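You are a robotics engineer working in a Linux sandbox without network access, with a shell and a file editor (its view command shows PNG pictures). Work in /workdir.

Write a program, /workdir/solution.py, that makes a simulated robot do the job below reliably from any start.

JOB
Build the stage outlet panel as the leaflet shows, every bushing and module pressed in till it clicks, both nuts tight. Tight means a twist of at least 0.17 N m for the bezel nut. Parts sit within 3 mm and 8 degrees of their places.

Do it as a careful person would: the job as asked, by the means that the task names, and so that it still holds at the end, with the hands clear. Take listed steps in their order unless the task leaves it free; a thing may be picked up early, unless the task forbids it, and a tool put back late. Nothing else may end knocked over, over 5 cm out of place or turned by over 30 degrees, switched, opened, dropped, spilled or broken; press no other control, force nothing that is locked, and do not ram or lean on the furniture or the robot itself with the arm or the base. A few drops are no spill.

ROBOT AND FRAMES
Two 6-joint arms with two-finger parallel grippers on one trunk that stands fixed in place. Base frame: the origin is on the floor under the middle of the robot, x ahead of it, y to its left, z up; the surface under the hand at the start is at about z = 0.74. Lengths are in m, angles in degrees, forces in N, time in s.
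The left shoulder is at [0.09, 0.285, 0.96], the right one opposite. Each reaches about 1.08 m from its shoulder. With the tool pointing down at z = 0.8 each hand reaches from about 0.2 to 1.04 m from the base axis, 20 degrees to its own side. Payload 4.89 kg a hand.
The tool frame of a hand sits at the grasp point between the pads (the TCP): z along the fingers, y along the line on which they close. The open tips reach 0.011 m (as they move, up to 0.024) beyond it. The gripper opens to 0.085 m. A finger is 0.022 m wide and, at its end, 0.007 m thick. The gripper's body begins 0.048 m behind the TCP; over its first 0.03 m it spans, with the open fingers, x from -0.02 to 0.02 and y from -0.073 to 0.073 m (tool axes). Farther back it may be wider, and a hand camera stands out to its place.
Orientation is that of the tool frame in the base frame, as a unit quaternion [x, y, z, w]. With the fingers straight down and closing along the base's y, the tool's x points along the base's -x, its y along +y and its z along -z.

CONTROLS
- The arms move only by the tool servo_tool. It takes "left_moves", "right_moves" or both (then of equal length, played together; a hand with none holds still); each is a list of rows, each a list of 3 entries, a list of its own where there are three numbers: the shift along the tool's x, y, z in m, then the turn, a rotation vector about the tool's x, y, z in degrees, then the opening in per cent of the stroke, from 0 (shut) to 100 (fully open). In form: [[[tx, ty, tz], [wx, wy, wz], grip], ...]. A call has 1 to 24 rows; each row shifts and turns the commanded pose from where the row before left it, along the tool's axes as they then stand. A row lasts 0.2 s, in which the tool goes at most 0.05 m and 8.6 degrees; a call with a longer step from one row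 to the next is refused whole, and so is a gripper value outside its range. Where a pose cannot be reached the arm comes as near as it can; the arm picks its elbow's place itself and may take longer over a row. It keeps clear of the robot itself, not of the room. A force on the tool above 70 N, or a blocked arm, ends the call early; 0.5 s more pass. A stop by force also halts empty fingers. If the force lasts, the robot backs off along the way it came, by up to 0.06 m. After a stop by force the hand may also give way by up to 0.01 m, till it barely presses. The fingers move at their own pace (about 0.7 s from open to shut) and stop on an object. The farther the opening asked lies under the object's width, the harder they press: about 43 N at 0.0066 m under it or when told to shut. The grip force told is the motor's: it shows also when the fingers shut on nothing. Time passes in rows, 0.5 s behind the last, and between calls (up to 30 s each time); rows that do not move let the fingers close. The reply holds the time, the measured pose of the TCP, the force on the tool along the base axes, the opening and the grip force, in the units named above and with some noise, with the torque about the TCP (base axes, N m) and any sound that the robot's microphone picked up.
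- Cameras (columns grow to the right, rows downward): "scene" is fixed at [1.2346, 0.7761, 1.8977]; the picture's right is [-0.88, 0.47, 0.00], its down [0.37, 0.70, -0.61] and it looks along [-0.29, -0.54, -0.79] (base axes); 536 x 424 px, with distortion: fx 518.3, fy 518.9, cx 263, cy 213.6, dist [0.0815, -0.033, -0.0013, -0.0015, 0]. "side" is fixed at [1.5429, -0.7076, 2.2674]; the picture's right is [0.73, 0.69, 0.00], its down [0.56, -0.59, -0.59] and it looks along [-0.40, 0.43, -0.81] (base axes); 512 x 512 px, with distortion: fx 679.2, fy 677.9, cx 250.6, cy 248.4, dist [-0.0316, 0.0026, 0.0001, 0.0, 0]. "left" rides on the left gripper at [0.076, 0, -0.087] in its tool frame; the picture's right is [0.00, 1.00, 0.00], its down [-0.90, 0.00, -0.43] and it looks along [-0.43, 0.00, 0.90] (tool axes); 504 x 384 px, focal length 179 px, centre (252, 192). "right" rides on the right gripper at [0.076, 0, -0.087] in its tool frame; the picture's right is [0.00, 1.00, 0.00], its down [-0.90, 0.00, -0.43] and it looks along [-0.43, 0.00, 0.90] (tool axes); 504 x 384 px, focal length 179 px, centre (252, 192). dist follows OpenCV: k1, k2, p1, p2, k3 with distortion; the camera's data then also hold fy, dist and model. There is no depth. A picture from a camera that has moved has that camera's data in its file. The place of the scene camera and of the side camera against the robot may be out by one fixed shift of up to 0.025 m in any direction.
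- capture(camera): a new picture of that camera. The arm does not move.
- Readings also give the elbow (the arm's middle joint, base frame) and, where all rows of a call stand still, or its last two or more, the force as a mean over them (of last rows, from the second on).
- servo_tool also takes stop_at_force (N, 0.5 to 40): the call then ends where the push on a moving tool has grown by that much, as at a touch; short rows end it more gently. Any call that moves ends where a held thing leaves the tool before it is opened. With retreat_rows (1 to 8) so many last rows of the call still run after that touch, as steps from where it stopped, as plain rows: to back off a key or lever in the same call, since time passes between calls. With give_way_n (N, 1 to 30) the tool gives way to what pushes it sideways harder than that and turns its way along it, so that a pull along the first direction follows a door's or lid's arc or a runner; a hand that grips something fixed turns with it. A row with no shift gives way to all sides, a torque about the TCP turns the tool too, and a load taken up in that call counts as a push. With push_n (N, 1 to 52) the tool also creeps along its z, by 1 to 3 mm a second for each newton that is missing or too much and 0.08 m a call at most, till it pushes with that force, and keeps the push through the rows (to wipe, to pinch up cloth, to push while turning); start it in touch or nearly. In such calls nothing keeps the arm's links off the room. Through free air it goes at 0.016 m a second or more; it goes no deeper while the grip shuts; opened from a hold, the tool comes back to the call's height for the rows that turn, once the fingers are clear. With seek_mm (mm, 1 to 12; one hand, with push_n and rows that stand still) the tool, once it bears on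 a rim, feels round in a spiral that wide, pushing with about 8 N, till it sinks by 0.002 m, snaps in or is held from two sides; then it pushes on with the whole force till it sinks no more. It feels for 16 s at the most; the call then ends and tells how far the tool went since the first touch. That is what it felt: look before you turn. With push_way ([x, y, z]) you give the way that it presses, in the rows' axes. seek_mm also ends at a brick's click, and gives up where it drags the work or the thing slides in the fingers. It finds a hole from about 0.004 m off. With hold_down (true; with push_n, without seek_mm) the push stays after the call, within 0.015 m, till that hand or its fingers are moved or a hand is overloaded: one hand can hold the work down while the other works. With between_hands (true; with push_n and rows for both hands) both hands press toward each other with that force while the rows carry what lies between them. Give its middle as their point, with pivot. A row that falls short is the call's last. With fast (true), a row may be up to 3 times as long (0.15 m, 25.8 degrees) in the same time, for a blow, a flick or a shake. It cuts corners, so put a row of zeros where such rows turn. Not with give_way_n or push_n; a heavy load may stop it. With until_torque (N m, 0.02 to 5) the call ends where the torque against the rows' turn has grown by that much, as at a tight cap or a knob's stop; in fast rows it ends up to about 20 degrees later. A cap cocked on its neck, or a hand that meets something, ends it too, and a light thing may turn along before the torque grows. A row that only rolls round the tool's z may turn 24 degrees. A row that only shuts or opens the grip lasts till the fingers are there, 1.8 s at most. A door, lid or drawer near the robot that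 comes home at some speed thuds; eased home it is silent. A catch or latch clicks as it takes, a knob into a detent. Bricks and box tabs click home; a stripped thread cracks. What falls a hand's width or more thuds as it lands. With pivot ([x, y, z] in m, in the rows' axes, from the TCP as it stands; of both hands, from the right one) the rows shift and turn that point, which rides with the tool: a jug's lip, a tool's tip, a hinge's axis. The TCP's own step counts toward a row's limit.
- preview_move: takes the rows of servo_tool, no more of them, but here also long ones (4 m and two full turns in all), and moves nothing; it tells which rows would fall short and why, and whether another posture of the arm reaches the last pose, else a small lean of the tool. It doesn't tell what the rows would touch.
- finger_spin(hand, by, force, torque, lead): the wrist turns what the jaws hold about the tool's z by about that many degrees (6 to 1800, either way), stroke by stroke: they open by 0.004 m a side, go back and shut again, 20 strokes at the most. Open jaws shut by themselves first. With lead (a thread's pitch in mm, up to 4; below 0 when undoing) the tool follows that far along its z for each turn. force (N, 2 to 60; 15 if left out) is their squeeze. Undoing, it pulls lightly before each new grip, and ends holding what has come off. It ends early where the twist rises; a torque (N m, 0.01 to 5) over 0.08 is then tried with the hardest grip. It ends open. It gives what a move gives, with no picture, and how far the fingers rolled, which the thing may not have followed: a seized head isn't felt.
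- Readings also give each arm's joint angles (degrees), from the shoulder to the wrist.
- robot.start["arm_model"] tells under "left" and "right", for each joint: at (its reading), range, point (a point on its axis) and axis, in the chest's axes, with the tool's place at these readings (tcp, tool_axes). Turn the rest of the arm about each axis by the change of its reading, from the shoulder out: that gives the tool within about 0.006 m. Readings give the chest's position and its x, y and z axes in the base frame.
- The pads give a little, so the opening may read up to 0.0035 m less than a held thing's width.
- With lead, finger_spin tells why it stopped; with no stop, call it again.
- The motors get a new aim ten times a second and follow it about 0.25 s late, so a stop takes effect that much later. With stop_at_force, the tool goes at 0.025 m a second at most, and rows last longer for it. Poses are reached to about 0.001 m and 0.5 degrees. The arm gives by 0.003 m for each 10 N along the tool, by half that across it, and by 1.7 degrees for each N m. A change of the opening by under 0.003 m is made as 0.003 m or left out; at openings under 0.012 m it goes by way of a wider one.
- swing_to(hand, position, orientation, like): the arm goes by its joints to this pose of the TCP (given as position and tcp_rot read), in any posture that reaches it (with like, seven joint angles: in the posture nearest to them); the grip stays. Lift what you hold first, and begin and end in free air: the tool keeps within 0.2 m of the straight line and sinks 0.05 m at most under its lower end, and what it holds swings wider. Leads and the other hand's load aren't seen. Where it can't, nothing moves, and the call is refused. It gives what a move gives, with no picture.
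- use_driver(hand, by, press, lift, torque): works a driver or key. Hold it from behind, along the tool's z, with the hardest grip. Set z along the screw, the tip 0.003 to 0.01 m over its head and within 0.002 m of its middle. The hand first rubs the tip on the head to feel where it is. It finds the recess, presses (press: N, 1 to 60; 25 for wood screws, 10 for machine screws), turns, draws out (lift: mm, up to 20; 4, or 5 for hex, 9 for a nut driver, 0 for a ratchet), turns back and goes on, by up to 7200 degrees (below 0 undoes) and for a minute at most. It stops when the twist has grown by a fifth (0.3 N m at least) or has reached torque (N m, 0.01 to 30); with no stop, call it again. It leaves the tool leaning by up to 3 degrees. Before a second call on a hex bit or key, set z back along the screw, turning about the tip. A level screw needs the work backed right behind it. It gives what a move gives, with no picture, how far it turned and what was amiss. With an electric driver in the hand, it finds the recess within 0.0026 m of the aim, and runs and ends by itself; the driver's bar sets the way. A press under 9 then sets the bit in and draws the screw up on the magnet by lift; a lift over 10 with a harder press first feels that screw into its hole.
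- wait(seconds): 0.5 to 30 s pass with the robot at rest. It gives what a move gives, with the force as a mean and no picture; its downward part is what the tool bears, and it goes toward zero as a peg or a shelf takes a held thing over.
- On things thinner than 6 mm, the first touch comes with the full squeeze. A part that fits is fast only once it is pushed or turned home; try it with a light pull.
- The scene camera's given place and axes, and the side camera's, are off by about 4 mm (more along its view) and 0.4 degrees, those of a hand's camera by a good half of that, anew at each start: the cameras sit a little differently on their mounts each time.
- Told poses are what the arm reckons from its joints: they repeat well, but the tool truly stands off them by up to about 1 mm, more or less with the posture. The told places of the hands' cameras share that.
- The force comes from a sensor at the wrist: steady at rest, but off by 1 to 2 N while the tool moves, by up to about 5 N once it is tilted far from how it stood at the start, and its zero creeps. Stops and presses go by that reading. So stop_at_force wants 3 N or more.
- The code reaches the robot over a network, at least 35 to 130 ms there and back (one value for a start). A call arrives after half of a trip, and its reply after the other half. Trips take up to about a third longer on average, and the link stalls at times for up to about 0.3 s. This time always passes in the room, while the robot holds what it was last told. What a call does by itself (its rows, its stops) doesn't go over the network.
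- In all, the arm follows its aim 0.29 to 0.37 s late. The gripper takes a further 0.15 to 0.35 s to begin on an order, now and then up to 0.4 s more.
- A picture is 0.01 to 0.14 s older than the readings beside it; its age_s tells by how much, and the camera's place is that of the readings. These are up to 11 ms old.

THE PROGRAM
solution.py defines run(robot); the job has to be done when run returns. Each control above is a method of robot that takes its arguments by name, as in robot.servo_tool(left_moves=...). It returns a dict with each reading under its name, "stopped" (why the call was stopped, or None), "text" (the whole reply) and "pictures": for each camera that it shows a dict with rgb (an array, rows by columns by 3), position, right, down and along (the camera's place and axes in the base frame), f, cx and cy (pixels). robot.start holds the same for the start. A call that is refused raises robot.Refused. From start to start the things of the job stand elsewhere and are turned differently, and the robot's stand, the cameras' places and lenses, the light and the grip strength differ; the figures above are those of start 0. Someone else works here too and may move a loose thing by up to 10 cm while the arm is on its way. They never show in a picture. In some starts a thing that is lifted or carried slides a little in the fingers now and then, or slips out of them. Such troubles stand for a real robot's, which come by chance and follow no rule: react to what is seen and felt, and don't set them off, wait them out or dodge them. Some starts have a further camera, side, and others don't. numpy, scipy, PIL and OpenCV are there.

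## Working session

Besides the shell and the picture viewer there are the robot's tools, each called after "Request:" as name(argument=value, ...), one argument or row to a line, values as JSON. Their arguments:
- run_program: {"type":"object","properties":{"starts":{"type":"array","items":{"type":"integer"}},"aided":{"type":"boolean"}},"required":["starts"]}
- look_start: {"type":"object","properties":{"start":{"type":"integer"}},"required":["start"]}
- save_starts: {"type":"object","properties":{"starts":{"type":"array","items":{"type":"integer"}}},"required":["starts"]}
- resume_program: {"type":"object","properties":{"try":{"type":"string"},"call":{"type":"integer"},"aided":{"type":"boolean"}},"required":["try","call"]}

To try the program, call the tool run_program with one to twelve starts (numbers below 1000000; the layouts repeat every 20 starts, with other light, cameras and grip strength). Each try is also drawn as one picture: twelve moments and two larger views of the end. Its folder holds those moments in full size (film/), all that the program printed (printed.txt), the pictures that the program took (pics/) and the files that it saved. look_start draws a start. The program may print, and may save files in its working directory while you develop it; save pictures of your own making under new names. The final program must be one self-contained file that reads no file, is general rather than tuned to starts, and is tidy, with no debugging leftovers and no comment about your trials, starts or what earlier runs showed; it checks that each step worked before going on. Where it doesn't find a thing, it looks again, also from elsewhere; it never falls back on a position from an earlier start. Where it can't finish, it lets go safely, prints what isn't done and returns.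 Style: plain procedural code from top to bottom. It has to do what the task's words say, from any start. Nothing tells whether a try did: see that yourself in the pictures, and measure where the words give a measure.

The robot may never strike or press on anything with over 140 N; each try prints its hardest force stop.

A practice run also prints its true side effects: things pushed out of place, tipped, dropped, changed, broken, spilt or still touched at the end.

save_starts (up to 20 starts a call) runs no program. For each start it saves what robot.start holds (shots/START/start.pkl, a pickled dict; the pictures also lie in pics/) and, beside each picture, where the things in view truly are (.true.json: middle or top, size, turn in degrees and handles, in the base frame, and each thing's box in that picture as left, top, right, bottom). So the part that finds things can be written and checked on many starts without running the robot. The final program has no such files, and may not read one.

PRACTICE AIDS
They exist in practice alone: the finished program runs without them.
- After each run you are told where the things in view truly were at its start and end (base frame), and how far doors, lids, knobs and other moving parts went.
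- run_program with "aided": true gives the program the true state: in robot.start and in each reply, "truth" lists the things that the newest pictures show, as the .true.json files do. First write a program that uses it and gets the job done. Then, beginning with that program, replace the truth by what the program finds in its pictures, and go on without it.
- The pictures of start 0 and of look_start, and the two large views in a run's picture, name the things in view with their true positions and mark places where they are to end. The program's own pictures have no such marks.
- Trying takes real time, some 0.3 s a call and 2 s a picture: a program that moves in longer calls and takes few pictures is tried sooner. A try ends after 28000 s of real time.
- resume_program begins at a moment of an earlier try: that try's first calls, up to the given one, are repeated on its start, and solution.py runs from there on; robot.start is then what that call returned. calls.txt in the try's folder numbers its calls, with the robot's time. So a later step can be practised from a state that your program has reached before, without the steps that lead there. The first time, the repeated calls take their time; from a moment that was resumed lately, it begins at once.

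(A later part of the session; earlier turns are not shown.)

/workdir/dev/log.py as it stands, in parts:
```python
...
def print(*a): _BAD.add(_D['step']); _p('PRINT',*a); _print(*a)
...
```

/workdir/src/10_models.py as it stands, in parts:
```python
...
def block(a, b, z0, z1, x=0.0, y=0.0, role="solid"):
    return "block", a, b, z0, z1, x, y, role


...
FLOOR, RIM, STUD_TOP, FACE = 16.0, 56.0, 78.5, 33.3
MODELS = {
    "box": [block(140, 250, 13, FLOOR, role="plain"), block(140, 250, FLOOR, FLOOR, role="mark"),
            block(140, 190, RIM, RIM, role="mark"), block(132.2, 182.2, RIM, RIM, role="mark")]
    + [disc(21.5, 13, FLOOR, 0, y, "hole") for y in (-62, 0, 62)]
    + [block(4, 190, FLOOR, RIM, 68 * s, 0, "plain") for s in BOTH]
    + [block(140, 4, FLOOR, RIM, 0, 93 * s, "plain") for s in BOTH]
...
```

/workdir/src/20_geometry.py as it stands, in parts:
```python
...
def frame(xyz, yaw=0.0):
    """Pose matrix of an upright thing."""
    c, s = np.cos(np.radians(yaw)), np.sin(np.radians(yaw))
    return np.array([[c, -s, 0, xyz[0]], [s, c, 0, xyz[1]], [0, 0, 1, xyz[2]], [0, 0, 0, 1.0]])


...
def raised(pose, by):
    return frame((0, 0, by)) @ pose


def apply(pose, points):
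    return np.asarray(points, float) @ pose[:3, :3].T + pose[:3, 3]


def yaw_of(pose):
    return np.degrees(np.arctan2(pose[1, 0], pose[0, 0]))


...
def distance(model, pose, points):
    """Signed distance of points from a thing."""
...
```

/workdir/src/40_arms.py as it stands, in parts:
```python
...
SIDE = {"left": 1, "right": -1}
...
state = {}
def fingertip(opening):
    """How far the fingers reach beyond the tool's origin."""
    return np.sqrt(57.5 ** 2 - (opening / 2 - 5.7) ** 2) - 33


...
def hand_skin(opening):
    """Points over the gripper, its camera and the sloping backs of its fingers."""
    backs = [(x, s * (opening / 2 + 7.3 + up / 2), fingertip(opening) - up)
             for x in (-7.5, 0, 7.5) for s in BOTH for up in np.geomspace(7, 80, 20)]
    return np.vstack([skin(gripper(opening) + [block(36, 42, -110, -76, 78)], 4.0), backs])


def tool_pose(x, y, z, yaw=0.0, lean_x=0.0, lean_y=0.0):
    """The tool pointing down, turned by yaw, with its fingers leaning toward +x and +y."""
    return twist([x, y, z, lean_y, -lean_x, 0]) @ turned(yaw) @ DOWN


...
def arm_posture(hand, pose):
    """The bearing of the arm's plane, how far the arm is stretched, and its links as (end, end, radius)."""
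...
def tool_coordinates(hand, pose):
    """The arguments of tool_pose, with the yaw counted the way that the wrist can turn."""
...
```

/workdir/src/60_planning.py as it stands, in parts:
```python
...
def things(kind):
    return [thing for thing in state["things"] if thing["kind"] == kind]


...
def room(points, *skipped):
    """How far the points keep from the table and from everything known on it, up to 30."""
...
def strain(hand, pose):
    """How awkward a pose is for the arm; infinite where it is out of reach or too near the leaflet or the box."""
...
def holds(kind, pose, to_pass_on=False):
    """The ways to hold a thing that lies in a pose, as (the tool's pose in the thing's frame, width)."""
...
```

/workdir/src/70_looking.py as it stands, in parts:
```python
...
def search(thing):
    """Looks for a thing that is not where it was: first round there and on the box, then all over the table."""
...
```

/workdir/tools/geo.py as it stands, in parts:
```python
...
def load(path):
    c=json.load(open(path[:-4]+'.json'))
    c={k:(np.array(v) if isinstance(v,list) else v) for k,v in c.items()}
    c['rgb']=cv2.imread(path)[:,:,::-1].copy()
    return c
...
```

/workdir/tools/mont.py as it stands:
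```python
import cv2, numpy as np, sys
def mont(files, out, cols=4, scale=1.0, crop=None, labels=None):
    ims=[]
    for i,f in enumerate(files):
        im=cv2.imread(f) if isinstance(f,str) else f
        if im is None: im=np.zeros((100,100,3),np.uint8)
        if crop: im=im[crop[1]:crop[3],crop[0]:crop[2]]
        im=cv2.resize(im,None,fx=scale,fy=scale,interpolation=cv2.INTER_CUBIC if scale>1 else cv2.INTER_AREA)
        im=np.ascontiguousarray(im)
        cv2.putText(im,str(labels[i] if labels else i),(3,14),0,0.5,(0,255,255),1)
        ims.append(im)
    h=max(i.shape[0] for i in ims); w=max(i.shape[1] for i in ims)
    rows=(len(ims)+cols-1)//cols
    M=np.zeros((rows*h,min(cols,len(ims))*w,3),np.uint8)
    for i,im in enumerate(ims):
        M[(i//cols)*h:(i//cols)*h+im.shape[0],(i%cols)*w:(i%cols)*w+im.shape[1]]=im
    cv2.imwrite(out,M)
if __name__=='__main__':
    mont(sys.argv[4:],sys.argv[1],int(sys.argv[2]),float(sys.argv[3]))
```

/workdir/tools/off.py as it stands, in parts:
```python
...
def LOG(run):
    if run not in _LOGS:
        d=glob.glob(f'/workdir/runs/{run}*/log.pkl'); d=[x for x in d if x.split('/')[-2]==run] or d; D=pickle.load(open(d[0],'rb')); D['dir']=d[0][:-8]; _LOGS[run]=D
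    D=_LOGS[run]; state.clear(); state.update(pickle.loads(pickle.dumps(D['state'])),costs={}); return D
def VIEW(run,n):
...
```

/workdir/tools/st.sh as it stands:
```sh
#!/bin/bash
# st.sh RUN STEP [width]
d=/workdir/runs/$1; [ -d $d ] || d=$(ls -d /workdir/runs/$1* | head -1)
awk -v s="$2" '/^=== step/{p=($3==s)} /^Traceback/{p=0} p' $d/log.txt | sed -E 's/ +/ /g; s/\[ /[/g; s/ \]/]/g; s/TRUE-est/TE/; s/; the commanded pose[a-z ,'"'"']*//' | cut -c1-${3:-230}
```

```bash
cd /workdir && bash tools/st.sh 031_start47 6 200 | grep -v best_of | head -30; cat > /tmp/a.py <<'E'
exec(open('/workdir/tools/off.py').read())
D=LOG('031_start47'); print([ (t['kind'],t['pose'][:3,3].round(),round(yaw_of(t['pose']))) for t in state['things'] if t['kind'] in('leaflet','box','data plate')])
L=things('leaflet')[0]['pose']; print(apply(L,[[0,210,0],[0,-210,0],[-305,210,0],[-305,-210,0]]))
r=[r for r in D['recog'] if state['things'][r[1]]['kind']=='data plate'][0]
ns=[v['n'] for v in D['views'] if v['n']<=r[0][-1]][-6:]
ims=[VIEW('031_start47',n)['rgb'][:,:,::-1] for n in ns]
cv2.imwrite('/workdir/v/a.png',np.vstack([np.hstack(ims[:3]),np.hstack(ims[3:])]))
E
python3 /tmp/a.py
```

```text
=== step 6 data plate at call 452 real 916s
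PLAN data plate at [1012.9 133.2 739.7] y-14.6 t0.0 cost 6.1 left last True (0.0s) w40 [1005.7 135.1 776.4 -14.6 30. -7.8] [857.9 61.4 826.4 -0. 31. -0.]
 #454 t986.7 travel r [700.7 -450.9 1060.4 0.2 0.1 0.] e[0.7 -0.9 0.4] F[0.2 0. -1.7] T[0.0, 0.06, -0.01] op 12.9/0.0 
 #455 t992.7 travel l [1025.4 128.5 874.2 -14.5 30. -7.9] e[-0.7 -1.3 -0.4] F[-0.1 0.8 -0.1] T[-0.16, -0.03, -0.02] op 50.5/0.0 
 fit/locate data plate [456] [1013.1 133.9 739.4] y-14.6 t0.0 d[0.1 0.7 -0.3 0. 0. -0.] q0.92 TE [-0.1 0.1 0.1] yaw -14.0 tilt 0
 #457 t995.3 travel l [1005.6 135.3 792.5 -14.5 29.9 -7.9] e[-0.3 -0.4 0.3] F[0.1 1. -0.4] T[-0.19, -0.04, -0.04] op 50.5/0.0 
 fit/locate data plate [458] [1013.4 133.7 739.5] y-15.0 t0.0 d[0.4 -0.1 0. 0. 0. -0.4] q0.36 TE [81.6 17.3 0.] yaw -16.0 tilt 0
PRINT Trying again: the data plate is not where it was.
 #459 t997.3 free_hand l [1005.6 135.4 812.3 -14.5 29.9 -7.9] e[-0.2 -0.1 -0.] F[0.3 0.6 -1.1] T[-0.16, -0.08, -0.02] op 50.5/0.1 
SEARCH data plate from [1013.1 133.9 739.4] y-14.6 t0.0 at n459
 #460 t1000.6 travel l [1001.2 212.8 901.1 -0.2 20.1 -28.] e[-0.5 0.3 0.2] F[0.3 1.4 -0.6] T[-0.25, -0.02, -0.05] op 85.1/0.2 
 #462 t1005.8 travel l [917.8 98.2 886. 69.7 39.8 27.9] e[0.2 -0.2 -0.6] F[-0.6 0.3 0.2] T[-0.11, -0.04, -0.05] op 85.1/0.0 
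 #464 t1010.1 travel l [942. 133.6 905.2 0. 40.1 0.2] e[-0.6 -0.3 -0.2] F[-0.3 0.7 -0.5] T[-0.15, -0.1, -0.04] op 85.1/0.2 
 #466 t1015.8 travel l [1026.8 253.7 837. 69.8 40. -28.] e[0.3 0.1 0.3] F[-0.6 1.5 -0.7] T[-0.27, -0.14, -0.04] op 85.1/0.1 
 #469 t1024.3 travel l [984.7 118.3 825.9 -139.7 39.8 0.] e[0.7 0. 0.3] F[-0.1 0.7 -0.3] T[-0.15, -0.05, -0.03] op 85.1/0.0 
 #472 t1034.8 travel l [1027.9 220.9 803.9 139.8 19.9 -27.8] e[0.3 -0.7 0.2] F[-0.1 1.4 -0.4] T[-0.26, -0.05, -0.03] op 85.1/0.1 
RECOG data plate [467, 470, 473] seed [1095.1 151.9 739.7] y-14.0 t0.0 -> [1095.3 150.7 739.4] y-16.1 t0.7 score 1.17 (17.1s) TE [-0.2 0.4 0.1] yaw -16.0 tilt 0
PLAN data plate at [1095.2 150.6 739.4] y-16.1 t0.0 cost inf None last True (0.3s)
DRAG data plate
PRINT Trying again: there is no hold on the data plate.
 #474 t1051.0 free_hand l [1028.1 220.5 824.1 139.8 19.9 -27.8] e[0.4 -0.8 0.3] F[0.2 1.6 -0.9] T[-0.31, -0.02, -0.07] op 85.1/0.1 
SEARCH data plate from [1095.2 150.6 739.4] y-16.1 t0.0 at n474
 #476 t1057.9 travel l [1024.9 151.4 905.4 -0. 40. -0.1] e[0.2 0.8 0.] F[0.2 0.9 -0.8] T[-0.18, -0.08, -0.06] op 85.1/0.1 
 #478 t1060.5 travel l [1028.9 228.3 886.5 0.1 40.2 -28.] e[-0.2 0.1 -0.1] F[0.2 1.1 -0.6] T[-0.23, -0.04, -0.05] op 85.1/0.0 
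 #481 t1067.2 travel l [1012. 248.4 861.9 139.8 20. -28.3] e[0.2 0.2 0.2] F[0.5 1.2 -0.3] T[-0.22, 0.02, -0.05] op 85.1/0.1 
 #483 t1072.4 travel l [1026. 255. 836.5 70. 39.8 -28.1] e[-0.6 0.6 -0.2] F[-0.1 1.9 -0.4] T[-0.29, -0.06, -0.11] op 85.1/0.0 
 #486 t1080.9 travel l [983.8 119.5 825.9 -139.7 39.8 0.] e[-0.3 0.4 0.3] F[0. 1. -1.] T[-0.19, -0.09, -0.05] op 85.1/0.2 
 #489 t1091.5 travel l [1028.4 222.4 803.6 139.7 19.9 -28.] e[0.7 0. -0.1] F[0.5 1.5 -0.2] T[-0.24, 0.04, -0.08] op 85.1/0.1 
RECOG data plate [484, 487, 490] seed [1095.2 150.6 739.7] y-18.0 t0.0 -> [1095.4 150.9 739.3] y-16.2 t0.7 score 1.15 (11.6s) TE [-0.3 0.2 0.2] yaw -16.0 tilt 0
PLAN data plate at [1095.3 150.8 739.3] y-16.2 t0.0 cost inf None last True (0.3s)
[('leaflet', array([632.,  -4., 745.]), 0), ('box', array([865.,  -1., 740.]), 0), ('data plate', array([1095.,  151.,  739.]), -16)]
[[ 632.    206.    745.  ]
 [ 632.   -214.    745.  ]
 [ 479.5   206.   1009.14]
 [ 479.5  -214.   1009.14]]
```

View /workdir/v/a.png

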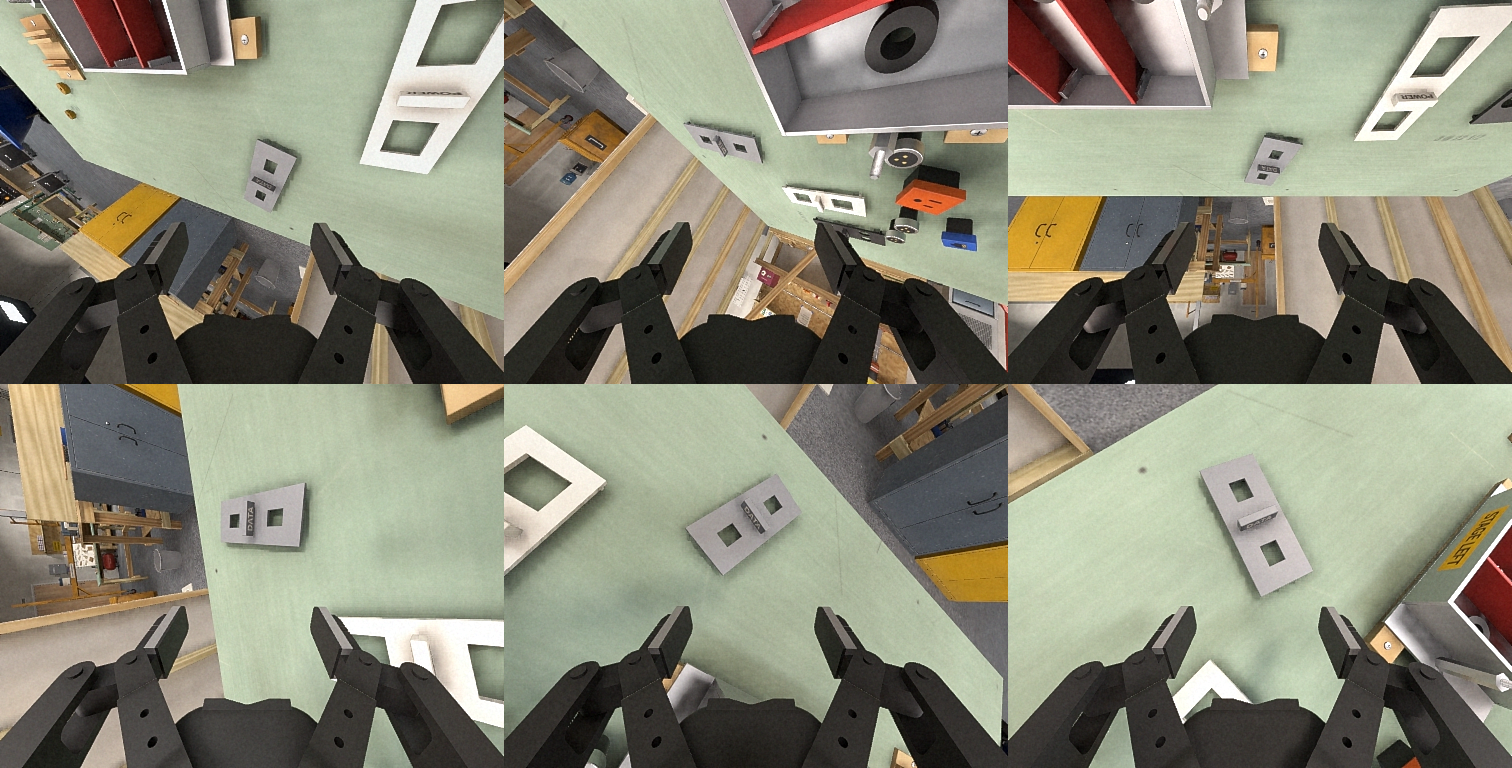

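View /workdir/runs/031_start47/film.png

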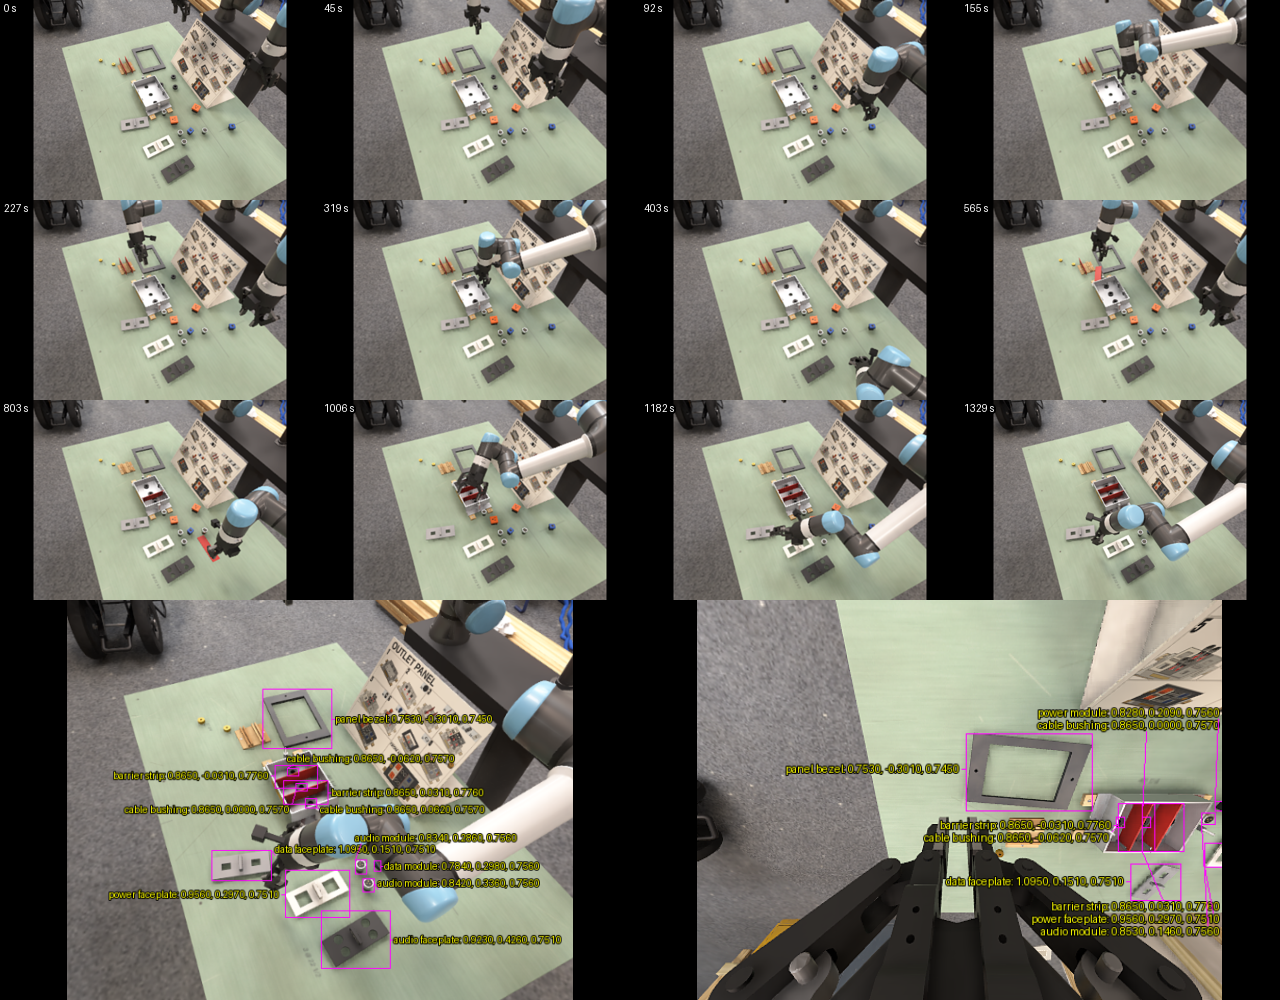

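```bash
cd /workdir && cat > /tmp/b.py <<'E'
exec(open('/workdir/tools/off.py').read())
def why(hand,pose):
    bearing, stretch, links = arm_posture(hand, pose)
    turn = abs(tool_coordinates(hand, pose)[3] - bearing)
    low=min(b[2] - radius for _, b, radius in links)-state['table']
    points = np.linspace([link[0] for link in links], [link[1] for link in links], 20).reshape(-1, 3); g={}
    for kind, model in (("leaflet", MODELS["leaflet"]), ("box", [block(140, 220, 0, RIM)])):
        d=(distance(model, things(kind)[0]["pose"], points).reshape(20, -1) - [link[2] for link in links]).min(0); g[kind]=(round(d.min()),int(d.argmin()))
    return f"stretch {stretch:.0f} turn {turn:.0f} low {low:.0f} {g}"
if __name__=='__main__':
  D=LOG('031_start47'); t=things('data plate')[0]
  for g,w in holds('data plate',t['pose']):
    at=t['pose']@g; q=tool_coordinates('left',at)
    if q[4]>10 and abs(q[3])<100: print(w,q,why('left',at),'|',why('left',raised(at,93))[:12],'room',round(room(apply(raised(at,3),hand_skin(w+5)),t),1), round(apply(raised(at,3),hand_skin(w+5))[:,2].min()-740,1))
E
python3 /tmp/b.py; python3 - <<'E'
import pickle
s=pickle.load(open('/workdir/shots/0/start.pkl','rb')); print(s['arm_model']['left'])
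E
```

```text
40 [1092.98  151.4   775.61  -16.16   14.89   -4.32] stretch 898 turn 9 low 171 {'leaflet': (-25, 1), 'box': (133, 3)} | stretch 905  room 14.7 14.5
60 [1041.07  166.44  762.66  -16.16   14.89   -4.32] stretch 843 turn 10 low 163 {'leaflet': (-21, 1), 'box': (127, 3)} | stretch 849  room 5.8 5.5
60 [1146.73  135.82  762.66  -16.16   14.89   -4.32] stretch 954 turn 9 low 163 {'leaflet': (-24, 1), 'box': (123, 3)} | stretch 959  room 5.8 5.5
40 [1091.03  151.96  775.99  -16.16   22.33   -6.47] stretch 868 turn 10 low 153 {'leaflet': (-20, 1), 'box': (115, 3)} | stretch 873  room 14.7 14.4
60 [1039.56  166.88  763.2   -16.16   22.33   -6.47] stretch 814 turn 10 low 140 {'leaflet': (-24, 1), 'box': (110, 3)} | stretch 818  room 5.7 5.4
60 [1145.21  136.26  763.2   -16.16   22.33   -6.47] stretch 925 turn 9 low 140 {'leaflet': (-19, 1), 'box': (99, 3)} | stretch 929  room 5.7 5.4
40 [1088.11  152.81  775.92  -16.16   29.77   -8.63] stretch 842 turn 10 low 126 {'leaflet': (-14, 1), 'box': (95, 3)} | stretch 845  room 14.7 14.4
60 [1037.05  167.61  763.35  -16.16   29.77   -8.63] stretch 789 turn 11 low 113 {'leaflet': (-6, 1), 'box': (93, 3)} | stretch 790  room 5.6 5.4
60 [1142.71  136.98  763.35  -16.16   29.77   -8.63] stretch 900 turn 9 low 113 {'leaflet': (-13, 1), 'box': (77, 3)} | stretch 901  room 5.6 5.4
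40 [1085.32  153.62  775.38  -16.16   37.22  -10.79] stretch 822 turn 10 low 95 {'leaflet': (-6, 1), 'box': (75, 3)} | stretch 820  room 14.6 14.3
7.5 [1092.04  139.78  776.77   73.84   10.79   37.22] stretch 969 turn 90 low 159 {'leaflet': (-12, 1), 'box': (104, 3)} | stretch 974  room 14.0 13.8
60 [1034.65  168.3   763.09  -16.16   37.22  -10.79] stretch 769 turn 11 low 83 {'leaflet': (8, 1), 'box': (76, 3)} | stretch 766  room 5.5 5.3
60 [1140.3   137.68  763.09  -16.16   37.22  -10.79] stretch 880 turn 10 low 83 {'leaflet': (-6, 1), 'box': (56, 3)} | stretch 878  room 5.5 5.3
40 [1082.71  154.37  774.4   -16.16   44.66  -12.95] stretch 807 turn 11 low 62 {'leaflet': (-20, 1), 'box': (57, 3)} | stretch 801  room 14.5 14.3
7.5 [1091.24  137.01  775.62   73.84   12.95   44.66] stretch 973 turn 91 low 135 {'leaflet': (-6, 1), 'box': (82, 3)} | stretch 976  room 14.0 13.8
60 [1032.38  168.96  762.44  -16.16   44.66  -12.95] stretch 755 turn 11 low 50 {'leaflet': (9, 1), 'box': (63, 3)} | stretch 748  room 5.4 5.2
60 [1138.03  138.34  762.44  -16.16   44.66  -12.95] stretch 866 turn 10 low 50 {'leaflet': (3, 1), 'box': (38, 3)} | stretch 860  room 5.4 5.2
40 [1080.34  155.06  772.99  -16.16   52.11  -15.1 ] stretch 798 turn 11 low 27 {'leaflet': (-19, 1), 'box': (45, 3)} | stretch 789  room 2.7 2.5
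7.5 [1090.5   134.48  774.02   73.84   15.1    52.11] stretch 978 turn 93 low 109 {'leaflet': (-11, 2), 'box': (59, 4)} | stretch 978  room 3.8 3.5
60 [1030.3   169.56  761.39  -16.16   52.11  -15.1 ] stretch 748 turn 12 low 15 {'leaflet': (1, 1), 'box': (56, 3)} | stretch 737  room -8.9 -9.1
60 [1135.95  138.94  761.39  -16.16   52.11  -15.1 ] stretch 858 turn 10 low 15 {'leaflet': (13, 1), 'box': (27, 3)} | stretch 848  room -8.9 -9.1
40 [1078.23  155.67  771.17  -16.16   59.55  -17.26] stretch 797 turn 11 low -10 {'leaflet': (-14, 1), 'box': (43, 4)} | stretch 783  room -14.7 -14.9
7.5 [1089.86  132.25  772.     73.84   17.26   59.55] stretch 983 turn 94 low 79 {'leaflet': (-22, 2), 'box': (34, 4)} | stretch 981  room -13.8 -14.1
60 [1028.44  170.1   759.98  -16.16   59.55  -17.26] stretch 748 turn 12 low -21 {'leaflet': (-9, 1), 'box': (57, 4)} | stretch 732  room -25.8 -26.1
60 [1134.09  139.48  759.98  -16.16   59.55  -17.26] stretch 857 turn 10 low -21 {'leaflet': (24, 1), 'box': (27, 4)} | stretch 843  room -25.8 -26.1
{'at': [-12.43, 12.19, 0.0, 80.35, 92.62, 89.94, -12.51], 'range': [[-170.0, 170.0], [-95.0, 112.0], [0.0, 0.0], [2.0, 164.0], [-66.0, 273.0], [-170.0, 170.0], [-175.0, 175.0]], 'point': [[0.06, 0.42, 0.0], [0.0897, 0.2852, 0.0], [0.0897, 0.2852, 0.0], [0.1492, 0.4325, 0.4154], [0.5316, 0.5168, 0.398], [0.5589, 0.3928, 0.398], [0.6567, 0.4142, 0.2981]], 'axis': [[0.0, 0.0, -1.0], [-0.2153, 0.9766, 0.0], [0.0, 0.0, 0.0], [-0.2153, 0.9766, 0.0], [0.2153, -0.9766, 0.0], [0.9766, 0.2153, 0.0012], [-0.0014, 0.0007, 1.0]], 'slides': [False, False, False, False, False, False, False], 'tcp': [0.6569, 0.4141, 0.1561], 'tool_axes': [[-1.0, 0.0014, -0.0014], [0.0014, 1.0, -0.0007], [0.0014, -0.0007, -1.0]]}
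```

```bash
cd /workdir && cat > /tmp/c.py <<'E'
exec(open('/workdir/tools/off.py').read())
D=LOG('031_start47'); state['things']=things('leaflet')+things('box')
from multiprocessing import Pool
def row(x):
    o=[]
    for y in range(0,561,40):
        n=0
        for yaw,pitch in product(range(0,360,30),(0,15,-15,30,-30,45,-45)):
            at=frame((x,y,752),yaw)@tool_pose(0,0,0,0,pitch)@frame((-11*np.sign(pitch),0,-fingertip(0)))
            n+= any(strain(h,at)+strain(h,raised(at,50))<np.inf for h in SIDE) and room(apply(at,hand_skin(0)))>1
        o.append(n)
    return f"{x:5d} "+' '.join(f'{n:3d}' for n in o)
print('      '+' '.join(f'{n:3d}' for n in range(0,561,40)))
with Pool(4) as p: print('\n'.join(p.map(row,range(560,1181,30))))
E
time python3 /tmp/c.py; nproc; grep -h "TRUE-est" runs/0*/log.txt | grep "fit/locate" | python3 -c "
import sys,re
S=set()
for l in sys.stdin:
    m=re.search(r'locate (.*?) \[.*?\] \[(.*?)\] y\S+ t(\S+).*q(\S+) TRUE-est \[(.*?)\]',l); p=[float(x) for x in m[2].split()]; e=[float(x) for x in m[5].split()]
    if float(m[4])<.6 and 15<(e[0]**2+e[1]**2)**.5<105 and abs(e[2])<2 and p[2]<747 and float(m[3])<3: S.add((m[1],round(p[0],-1),round(p[1],-1),round(e[0],-1),round(e[1],-1)))
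print(sorted(S))"
```

```text
        0  40  80 120 160 200 240 280 320 360 400 440 480 520 560
  560   1   1   1   1   3   3  22  37  55  65  71  73  77  77  77
  590   0   0   0   0   0   1  27  40  59  67  71  73  77  77  77
  620   0   0   0   0   0   0  36  54  61  67  71  73  77  77  77
  650  35  34  32  39  41  46  43  56  63  67  73  73  77  77  77
  680  44  46  49  52  55  57  60  61  67  69  73  75  77  77  77
  710  50  50  52  53  54  59  64  67  69  71  75  75  77  77  77
  740  58  59  56  55  57  60  66  67  69  73  75  77  77  77  77
  770   6   6   7  53  59  62  65  67  68  72  74  76  76  74  74
  800   0   0   0   0  52  61  61  65  68  68  72  73  73  73  72
  830   0   0   0   0  55  62  63  64  67  69  72  73  72  70  67
  860   2   0   0   0  52  56  57  63  63  63  63  65  67  67  65
  890   0   0   0   0  43  53  56  61  61  61  63  63  63  63  61
  920   0   0   0   0  39  46  47  50  52  54  54  54  56  57  51
  950   0   0   0  12  22  31  43  44  46  48  48  48  49  49  45
  980   0   2   1  11  14  18  21  23  27  27  27  27  28  30  29
 1010   0   0   2   6  10  10  14  17  19  21  23  23  23  25  21
 1040   0   0   0   0   4   7   8   8  12  12  12  14  14  14  14
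 1070   0   0   0   0   0   2   2   6   6   8   8  10   8  10   8
 1100   0   0   0   0   0   0   2   3   3   3   3   5   5   4   4
 1130   0   0   0   0   0   0   0   0   0   0   0   0   0   0   0
 1160   0   0   0   0   0   0   0   0   0   0   0   0   0   0   0
2
[('audio plate', 990.0, 390.0, 50.0, 60.0), ('bushing', 680.0, 50.0, 10.0, -90.0), ('bushing', 710.0, -90.0, -10.0, -70.0), ('bushing', 710.0, -0.0, 10.0, -70.0), ('bushing', 710.0, 10.0, 10.0, 70.0), ('bushing', 710.0, 40.0, 10.0, 90.0), ('bushing', 720.0, -100.0, -30.0, 50.0), ('bushing', 730.0, 10.0, -70.0, -70.0), ('bushing', 760.0, 90.0, -90.0, -10.0), ('bushing', 770.0, 110.0, -90.0, 10.0), ('bushing', 770.0, 110.0, -80.0, -0.0), ('data plate', 1010.0, 130.0, 80.0, 20.0)]
real	0m17.441s
user	0m33.863s
sys	0m0.024s
```

```bash
cd /workdir && bash tools/st.sh 031_start45 12 170 | grep -E "PLAN|drag|RECOG|DRAG" | head -16;  bash tools/st.sh 031_start45 10 170 | grep -E "PLAN|DROP|RECOG" | head -5; echo; bash tools/st.sh 031_start45 4 190 | grep -v best_of | sed -n '/RECOG/,$p' | head -34
```

```text
PLAN audio module at [1022. -79.6 749.7] y134.8 t81.7 cost inf None last False (0.4s)
DRAG audio module
 #910 t1816.3 drag r [998.6 -62.1 790. -149.7 39.2 22.7] e[0. 0. 0.] F[0.9 -0.7 1.7] T[0.07, 0.24, 0.18] op 0.0/36.0 stopped in row 7 (right hand): the force on the tool 
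 #911 t1817.9 drag r [991.8 -48.9 790.1 -149.8 39.5 22.6] e[0.7 0.2 1.6] F[1. -0.6 4.] T[0.09, 0.17, 0.12] op 0.0/36.3 
 #912 t1819.6 drag r [992.3 -49.4 814.8 -150.2 39.5 22.3] e[0.5 -0.5 -0.3] F[0.1 -0.9 0.8] T[0.07, 0.13, 0.05] op 0.0/35.9 
RECOG audio module [921, 923, 925] seed [1020. -77.6 721.5] y0.0 t0.0 -> [1026. -88.8 749.7] y135.1 t82.2 score 1.09 (3.2s) TE [-0.7 -0.1 0.] yaw -222.0 tilt 81
PLAN audio module at [1026. -88.8 749.7] y135.1 t82.2 cost inf None last False (0.4s)
DRAG audio module
 #927 t1856.0 drag r [1001.4 -72.2 790.2 -150.1 39.3 22.6] e[0. 0. 0.] F[0.3 -0.3 1.3] T[0.07, 0.11, 0.1] op 0.0/36.3 stopped in row 7 (right hand): the force on the tool
 #928 t1857.6 drag r [994.3 -59.6 790.1 -150.3 39. 22.2] e[0.4 -0.4 1.4] F[0.1 -0.6 4.7] T[0.06, 0.12, 0.1] op 0.0/36.8 
 #929 t1859.3 drag r [995.2 -59.6 814.4 -150. 38.5 22.] e[0.9 0. -0.7] F[0.7 -1. 0.4] T[0.11, 0.15, 0.11] op 0.0/36.5 
RECOG audio module [938, 940, 942] seed [1030. -82.8 721.5] y0.0 t0.0 -> [1035.3 -93.1 749.6] y120.0 t82.1 score 1.09 (3.6s) TE [-0.6 -0.2 0.1] yaw -210.0 tilt 81
PLAN audio module at [1035.3 -93.1 749.6] y120.0 t82.1 cost inf None last False (0.4s)
DRAG audio module
RECOG audio module [951, 953, 955] seed [1029.3 -81.1 721.5] y0.0 t0.0 -> [1035.4 -93.1 749.4] y135.3 t82.2 score 1.11 (3.5s) TE [-0.7 -0.3 0.3] yaw -210.0 tilt 81
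PLAN audio module at [1035.4 -93.1 749.4] y135.3 t82.2 cost inf None last False (0.4s)
PLAN audio module at [640.8 243.7 739.5] y-0.0 t0.0 cost 3.9 left last True (0.0s) w25 [639.5 248.4 789.3 -75. 6. -22.5] [898.6 17.1 827.4 -74.8 6.1 -22.4]
PLAN audio module at [640.5 243.6 739.5] y-23.0 t0.0 cost 3.9 left last True (0.0s) w25 [641.1 248.4 789.3 -98. -3.2 -23.] [898.6 17.1 827.4 -74.8 6.1 -22.4]
DROP audio module [899.4 12.9 822.5] y0.2 t0.2
RECOG audio module [638, 640, 642] seed [1017.4 -69.1 721.5] y0.0 t0.0 -> [1022. -79.6 749.7] y134.8 t81.7 score 1.11 (3.7s) TE [-0.4 0.2 -0.1] yaw -216.0 tilt 81
PLAN audio module at [672.2 189.4 739.5] y-0.0 t0.0 cost 4.8 left last True (0.0s) w25 [670.9 194.2 789.3 -75. 6. -22.5] [898.6 17.1 827.4 -74.8 6.1 -22.4]

RECOG strip [300, 302, 304] seed [858.4 -7. 739.5] y36.0 t0.0 -> [855.9 -1.3 771.5] y35.1 t104.6 score 1.26 (5.9s) TE [-0.3 -0.4 0.5] yaw 35.0 tilt 78
PLAN strip at [878.8 -31.9 761.5] y35.1 t75.4 cost 12.3 right last True (1.2s) w38.476 [891.8 1.1 789. -144.5 37.8 25.1] [891.8 1.1 789. -144.5 37.8 25.1]
 #306 t600.0 travel r [891.8 1.6 829.3 -144.5 38. 25.1] e[0. 0.5 0.3] F[-0.9 -0.2 0.7] T[-0.01, 0.02, 0.0] op 43.2/0.0 
 fit/locate strip [307] [879.3 -31.4 761.5] y35.1 t75.4 d[0.7 0.1 0.1 0. -0. 0.] q0.97 TE [-0.8 -0.9 0.5] yaw 35.0 tilt 78
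 #308 t601.7 travel r [892. 1.5 810.9 -144.5 37.8 25.1] e[-0.3 -0.1 0.4] F[-0.4 -0.8 1.2] T[0.0, 0.09, 0.11] op 43.2/0.0 
 fit/locate strip [309] [879.5 -31.4 761.5] y35.2 t75.4 d[0.2 0. -0.1 0. -0. 0.] q0.96 TE [-1. -0.9 0.6] yaw 35.0 tilt 78
 fit/locate strip [307, 309] [879.4 -31.4 761.4] y35.2 t75.4 d[-0.1 0. 0. -0. 0. -0.] q0.98 TE [-0.9 -0.9 0.6] yaw 35.0 tilt 78
 #310 t602.7 pick r [892.5 2.3 810.8 -144.5 37.8 25.1] e[0.4 0.3 0.4] F[-0.8 -0.9 1.6] T[-0.02, 0.07, 0.08] op 43.2/0.1 
 #311 t605.1 pick r [892.6 2.2 782. -144.5 37.8 25.1] e[0.2 0.6 0.1] F[-0.3 -1.4 1.8] T[0.01, 0.12, 0.12] op 43.2/0.0 
 #312 t606.1 pick r [892.2 2.4 783.2 -144.5 37.8 25.1] e[-0.4 0.2 0.] F[-0.8 -0.6 1.5] T[-0.02, 0.06, 0.01] op 43.2/0.0 
 #313 t607.5 pick r [892.2 2.3 783.3 -144.5 37.8 25.1] e[-0.4 0.1 0.1] F[-0.7 -0.8 1.5] T[0.0, 0.05, 0.04] op 38.4/45.3 
 #314 t609.0 pick r [892.5 2.3 792.9 -144.5 37.8 25.1] e[-0.1 0.1 -0.3] F[-0.4 -0.8 0.6] T[0.02, 0.03, 0.04] op 38.4/44.8 TE [-0.8 -1.6 1.] yaw 36.0 tilt 78
 fit/check_hold strip [315] [879.6 -31.4 771.] y35.2 t75.4 d[-0.1 -0.2 -0.8 0.1 -0.1 0.1] q0.94 TE [-1.1 -0.8 1.] yaw 36.0 tilt 78
 #318 t625.2 travel r [837.6 8.1 886.2 169.2 40.3 24.] e[0.1 -0.3 0.9] F[-0.5 -0.4 0.4] T[0.03, 0.01, 0.01] op 37.2/40.1 TE [-0.3 -0.1 0.8] yaw 0.0 tilt 42
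 fit/check_hold strip [319] [805. 0.7 860.2] y-0.4 t44.7 d[-0.2 0.5 0.4 0.1 0.3 -0.1] q0.78 TE [-0.2 -0.6 0.8] yaw 0.0 tilt 42
 #320 t629.3 hand_over l [804.6 83.1 943.3 2.9 8.5 -44.4] e[0.4 0.8 -0.8] F[2.6 -1.6 1.5] T[0.3, 0.33, -0.3] op 16.3/0.1 TE [-31.8 -79.1 -78.3] yaw 0.0 tilt 42
 fit/hand_over strip [321] [804.5 -1.8 861.8] y-1.1 t44.7 d[-0. -1.9 0. -0. 0. -0.8] q0.58 TE [0.3 1.9 -0.9] yaw 0.0 tilt 42
 #322 t631.3 hand_over l [804.6 67. 928.3 2.4 8.2 -44.5] e[0. 0. 0.] F[3.1 -0.9 1.5] T[0.36, 0.33, -0.25] op 16.3/0.0 stopped in row 6 (left hand): the force on the tool changed by as much a
 #323 t632.8 hand_over l [804.4 67.2 928.5 2.4 8.2 -44.5] e[-0.2 0.2 0.2] F[2.2 -2. 1.4] T[0.31, 0.3, -0.26] op 0.0/33.6 TE [-31.7 -66. -65.5] yaw 0.0 tilt 42
 #324 t634.2 hand_over l [804.4 67.2 928.5 2.4 8.2 -44.5] e[-0.2 0.2 0.2] F[2.3 -2.1 1.2] T[0.31, 0.31, -0.26] op 10.0/0.0 TE [-31.7 -66. -65.5] yaw 0.0 tilt 42
 #325 t638.8 stand_back l [699.6 450.4 1060.9 0.2 -0.1 0.1] e[-0.4 0.4 0.9] F[-0.2 -0.5 0.7] T[0.06, -0.02, 0.01] op 10.0/0.0 TE [71.6 -438.8 -197.5] yaw 0.0 tilt 42
PRINT Trying again: the other hand missed the strip.
PRINT Trying again: the right arm has no clear way.
PRINT Trying again: the right arm has no clear way.
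PRINT Trying again: the right arm has no clear way.
PRINT Trying again: the right arm has no clear way.
PRINT Trying again: the right arm has no clear way.
PRINT Trying again: the right arm has no clear way.
PRINT Trying again: the right arm has no clear way.
PRINT Trying again: the right arm has no clear way.
PRINT Trying again: the right arm has no clear way.
PRINT Trying again: the right arm has no clear way.
PRINT Trying again: the right arm has no clear way.
PRINT Trying again: the right arm has no clear way.
```

```bash
cd /workdir && bash tools/st.sh 031_start44 5 175 | grep -E "PLAN|RECOG|DRAG|DROP|PRINT" | head -30; bash tools/st.sh 031_start44 6 175 | grep -E "PLAN|RECOG|DRAG|DROP|PRINT" | head -5
```

```text
PLAN strip at [843.7 -259.4 743.5] y85.7 t81.0 cost 3.8 right last True (2.2s) w39.244 [867. -204.2 770.1 85.5 -0.7 -21.8] [867. -204.2 770.1 85.5 -0.7 -21.8]
PRINT Trying again: the strip is not where it was.
RECOG strip [372, 374, 376] seed [879.7 -261.4 707.7] y84.0 t0.0 -> [843.6 -259.5 743.4] y85.8 t81.1 score 1.18 (2.9s) TE [-0.1 1. -0.5] yaw 85.0 tilt 101
PLAN strip at [843.6 -259.5 743.4] y85.8 t81.1 cost 3.8 right last True (2.1s) w39.244 [866.9 -204.3 770.2 85.6 -0.7 -21.7] [866.9 -204.3 770.2 85.6 -0.7 -21.7]
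PRINT Trying again: the fingers missed the strip.
RECOG strip [394, 396, 398] seed [877.3 -260.6 707.7] y87.0 t0.0 -> [840.7 -260. 742.7] y86.7 t80.3 score 1.26 (3.4s) TE [-0.2 1.2 0.] yaw 86.0 tilt 102
PLAN strip at [840.7 -260. 742.7] y86.7 t80.3 cost 5.5 right last True (2.2s) w39.244 [862.9 -201.2 769.1 86.2 -0.2 -30.] [862.9 -201.2 769.1 86.2 -0.2 -30.]
PRINT Trying again: the fingers missed the strip.
RECOG strip [416, 418, 420] seed [877.6 -260.2 707.7] y-90.0 t0.0 -> [841.8 -258.3 739.4] y-89.7 t75.5 score 0.85 (3.2s) TE [-0.9 -4. 1.6] yaw 91.0 tilt 102
PLAN strip at [841.8 -258.3 739.4] y90.3 t75.5 cost inf None last True (2.6s)
DRAG strip
RECOG strip [432, 434, 436] seed [885.8 -248.3 707.7] y-90.0 t0.0 -> [886.9 -250.3 751.9] y-89.5 t104.2 score 1.15 (3.5s) TE [-0.7 0.4 -0.1] yaw 90.0 tilt 107
PLAN strip at [848.6 -250.6 742.2] y90.5 t75.8 cost 3.3 right last True (1.8s) w38.476 [867.8 -195.3 766.9 90.8 -1.6 -14.8] [867.8 -195.3 766.9 90.8 -1.6 -14.8]
PRINT Trying again: the strip is not where it was.
RECOG strip [447, 449, 451] seed [884.6 -248.6 707.7] y-90.0 t0.0 -> [848.5 -250.6 742.1] y-89.6 t75.7 score 1.18 (3.9s) TE [-0.6 0.5 -0.] yaw 90.0 tilt 107
PLAN strip at [848.5 -250.6 742.1] y90.4 t75.7 cost 3.2 right last True (1.9s) w38.476 [867.8 -195.4 766.9 90.6 -1.5 -14.8] [867.8 -195.4 766.9 90.6 -1.5 -14.8]
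PRINT Trying again: the fingers missed the strip.
RECOG strip [469, 471, 473] seed [847.2 -254.1 721.7] y-90.0 t0.0 -> [847. -250.5 740.8] y90.0 t73.8 score 1.22 (4.8s) TE [-0.9 0.6 0.7] yaw 90.0 tilt 105
PLAN strip at [847. -250.5 740.8] y90.0 t73.8 cost 2.4 right last True (2.9s) w38.476 [865.8 -195.5 766.3 90. 0.2 -14.7] [865.8 -195.5 766.3 90. 0.2 -14.7]
DROP strip [836.6 -66. 813.8] y-97.9 t36.3
PRINT Trying again: the strip slipped out of the fingers.
PLAN data plate at [884.8 185.2 739.7] y-6.1 t0.0 cost 0.6 left last True (0.0s) w40 [877.3 186. 773.9 -6.1 0. 0.] [857. 62.4 823.8 0. 0. 0.]
DROP data plate [862.7 106.8 821.6] y-1.5 t0.1
PRINT Trying again: the data plate slipped out of the fingers.
RECOG data plate [518, 520, 522] seed [862.7 192.8 739.7] y10.0 t0.0 -> [942.9 272.9 743.9] y172.5 t11.6 score 0.40 (17.8s) TE [-79.6 -78.6 -3.2] yaw -172.0 tilt 180
RECOG data plate [524, 526, 528] seed [908.7 196.8 739.7] y6.0 t0.0 -> [946.2 259.1 743.8] y174.3 t4.3 score 0.34 (11.4s) TE [-83.4 -66.3 -3.3] yaw -172.0 tilt 180
```

```bash
cd /workdir && bash tools/st.sh 031_start44 5 200 | grep -E " pick |locate" | head -24; cat > /tmp/a.py <<'E'
exec(open('/workdir/tools/off.py').read())
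ims=[VIEW('031_start45',n)['rgb'][:,:,::-1] for n in (319,321)]
D=LOG('031_start44'); ns=[v['n'] for v in D['views'] if 376<v['n']<400]; print(ns)
for n in (ns[1],394,396,398): ims.append(VIEW('031_start44',n)['rgb'][:,:,::-1])
cv2.imwrite('/workdir/v/a.png',np.vstack([np.hstack(ims[:3]),np.hstack(ims[3:])]))
E
python3 /tmp/a.py
```

```text
 fit/locate strip [363] [843.4 -258.2 743.5] y85.4 t81.0 d[1.2 0.1 -0.4 -0. -0.3 -0.] q0.62 TE [0.2 -0.2 -0.6] yaw 85.0 tilt 101
 fit/locate strip [378] [843.4 -258. 743.4] y85.5 t81.1 d[1.5 0. -0.4 -0. -0.3 -0.1] q0.60 TE [0.2 -0.4 -0.5] yaw 85.0 tilt 101
 fit/locate strip [380] [843.3 -258.9 743.7] y85.5 t81.1 d[-0.9 0.2 0. 0. 0. 0.] q0.84 TE [0.2 0.5 -0.7] yaw 85.0 tilt 101
 fit/locate strip [378, 380] [843.3 -258.6 743.9] y85.5 t81.1 d[0.3 0.3 -0. -0. -0. -0.] q0.70 TE [0.3 0.2 -1.] yaw 85.0 tilt 101
 #381 t885.0 pick r [866.9 -203.4 783.6 85.4 -0.8 -21.7] e[0.3 0.2 -0.] F[0.4 0. -1.1] T[-0.06, 0.03, -0.02] op 48.8/0.1 
 #382 t887.1 pick r [867.2 -203.7 767.4 85.5 -0.9 -21.8] e[0. 0. 0.] F[0.9 -0.3 0.2] T[0.03, 0.1, -0.04] op 48.8/0.0 stopped in row 7 (right hand): the force on the tool changed by as much as was aske
 #383 t888.4 pick r [867.1 -203.5 768.6 85.4 -0.9 -21.7] e[-0.1 0.2 -0.] F[0.6 -0.5 -0.4] T[0.04, 0.06, -0.03] op 48.8/0.1 
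 #384 t890.2 pick r [867.6 -203.3 770.6 85.4 -0.8 -21.7] e[0.4 0.4 2.] F[1.4 0.1 2.7] T[-0.01, 0.03, -0.01] op 30.1/0.0 
 #385 t891.8 pick r [867. -203.8 768.6 85.4 -0.8 -21.7] e[-0.2 -0.1 -0.] F[0.3 -0.5 -0.7] T[0.02, 0.01, -0.01] op 48.8/0.1 
 fit/locate strip [400] [839.7 -258.1 742.8] y85.2 t80.3 d[1.8 0.3 -1.1 -0. -1.5 -0.3] q0.73 TE [0.9 -0.2 -0.2] yaw 86.0 tilt 102
 fit/locate strip [402] [839.7 -258.8 743.1] y85.1 t80.3 d[-0.7 0.3 0.1 -0. -0.2 -0.] q0.71 TE [0.9 0.5 -0.4] yaw 86.0 tilt 102
 fit/locate strip [400, 402] [839.6 -258.2 743.5] y85.1 t80.3 d[0.5 0.4 -0.1 0. 0.1 0.] q0.81 TE [1. -0.1 -0.8] yaw 86.0 tilt 102
 #403 t935.8 pick r [863.3 -199.8 783.5 84.9 -0.8 -30.3] e[0.3 0.2 -0.2] F[0.7 -0.2 -1.5] T[-0.1, 0.06, -0.04] op 48.8/0.2 
 #404 t937.7 pick r [863.4 -200.3 771.8 84.9 -0.8 -29.9] e[0. 0. 0.] F[-0.2 -2.1 -0.7] T[0.03, 0.0, 0.02] op 48.8/0.0 stopped in row 6 (right hand): the force on the tool changed by as much as was ask
 #405 t939.0 pick r [863.3 -200.1 773.7 84.8 -0.8 -30.2] e[-0.1 0.2 0.7] F[0.6 -0.2 -1.7] T[-0.11, 0.01, -0.03] op 48.8/0.0 
 #406 t940.6 pick r [863.4 -200. 773.8 84.5 -1.1 -30.2] e[0. 0.3 0.8] F[0.7 -0.2 -1.5] T[-0.11, 0.04, -0.04] op 30.1/0.1 
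 #407 t942.2 pick r [863.4 -200. 773.8 84.5 -1.1 -30.2] e[0. 0.3 0.8] F[0.4 -0.1 -1.7] T[-0.12, 0.0, -0.02] op 48.8/0.1 
 fit/locate strip [438] [849. -250.3 742.5] y89.8 t75.8 d[0.2 0.1 0.5 -0. -0.8 -0.2] q0.58 TE [-1.2 0.5 -0.3] yaw 90.0 tilt 107
 fit/locate strip [453] [849.1 -250.3 742.4] y89.8 t75.7 d[0.2 0.1 0.7 -0. -0.5 -0.1] q0.57 TE [-1.2 0.5 -0.3] yaw 90.0 tilt 107
 fit/locate strip [455] [848.9 -250.5 742.7] y90.7 t75.7 d[-0.1 0.4 -0.2 0. 0.9 0.2] q0.65 TE [-1. 0.3 -0.6] yaw 90.0 tilt 107
 fit/locate strip [453, 455] [849.2 -250.1 743.2] y89.9 t75.7 d[0.3 0.4 0.4 -0. -0.8 -0.2] q0.71 TE [-1.3 0.2 -1.1] yaw 90.0 tilt 107
 #456 t1066.8 pick r [870. -195.2 785.8 90.2 -1.6 -14.8] e[0.5 -0.1 0.1] F[0.9 -0.5 -0.5] T[0.06, 0.11, -0.03] op 48.3/0.1 
 #457 t1069.3 pick r [869.1 -194.8 764.7 90.2 -1.6 -14.8] e[0. 0. 0.] F[0.5 -1.3 0.4] T[0.16, 0.04, -0.02] op 48.3/0.0 stopped in row 8 (right hand): the force on the tool changed by as much as was as
 #458 t1070.5 pick r [869. -194.8 765.7 90.2 -1.6 -14.8] e[-0.1 0. -0.2] F[0.7 -0.8 -0.6] T[0.09, 0.05, -0.01] op 48.3/0.0 
[378, 380, 388, 390, 392, 394, 396, 398]
```

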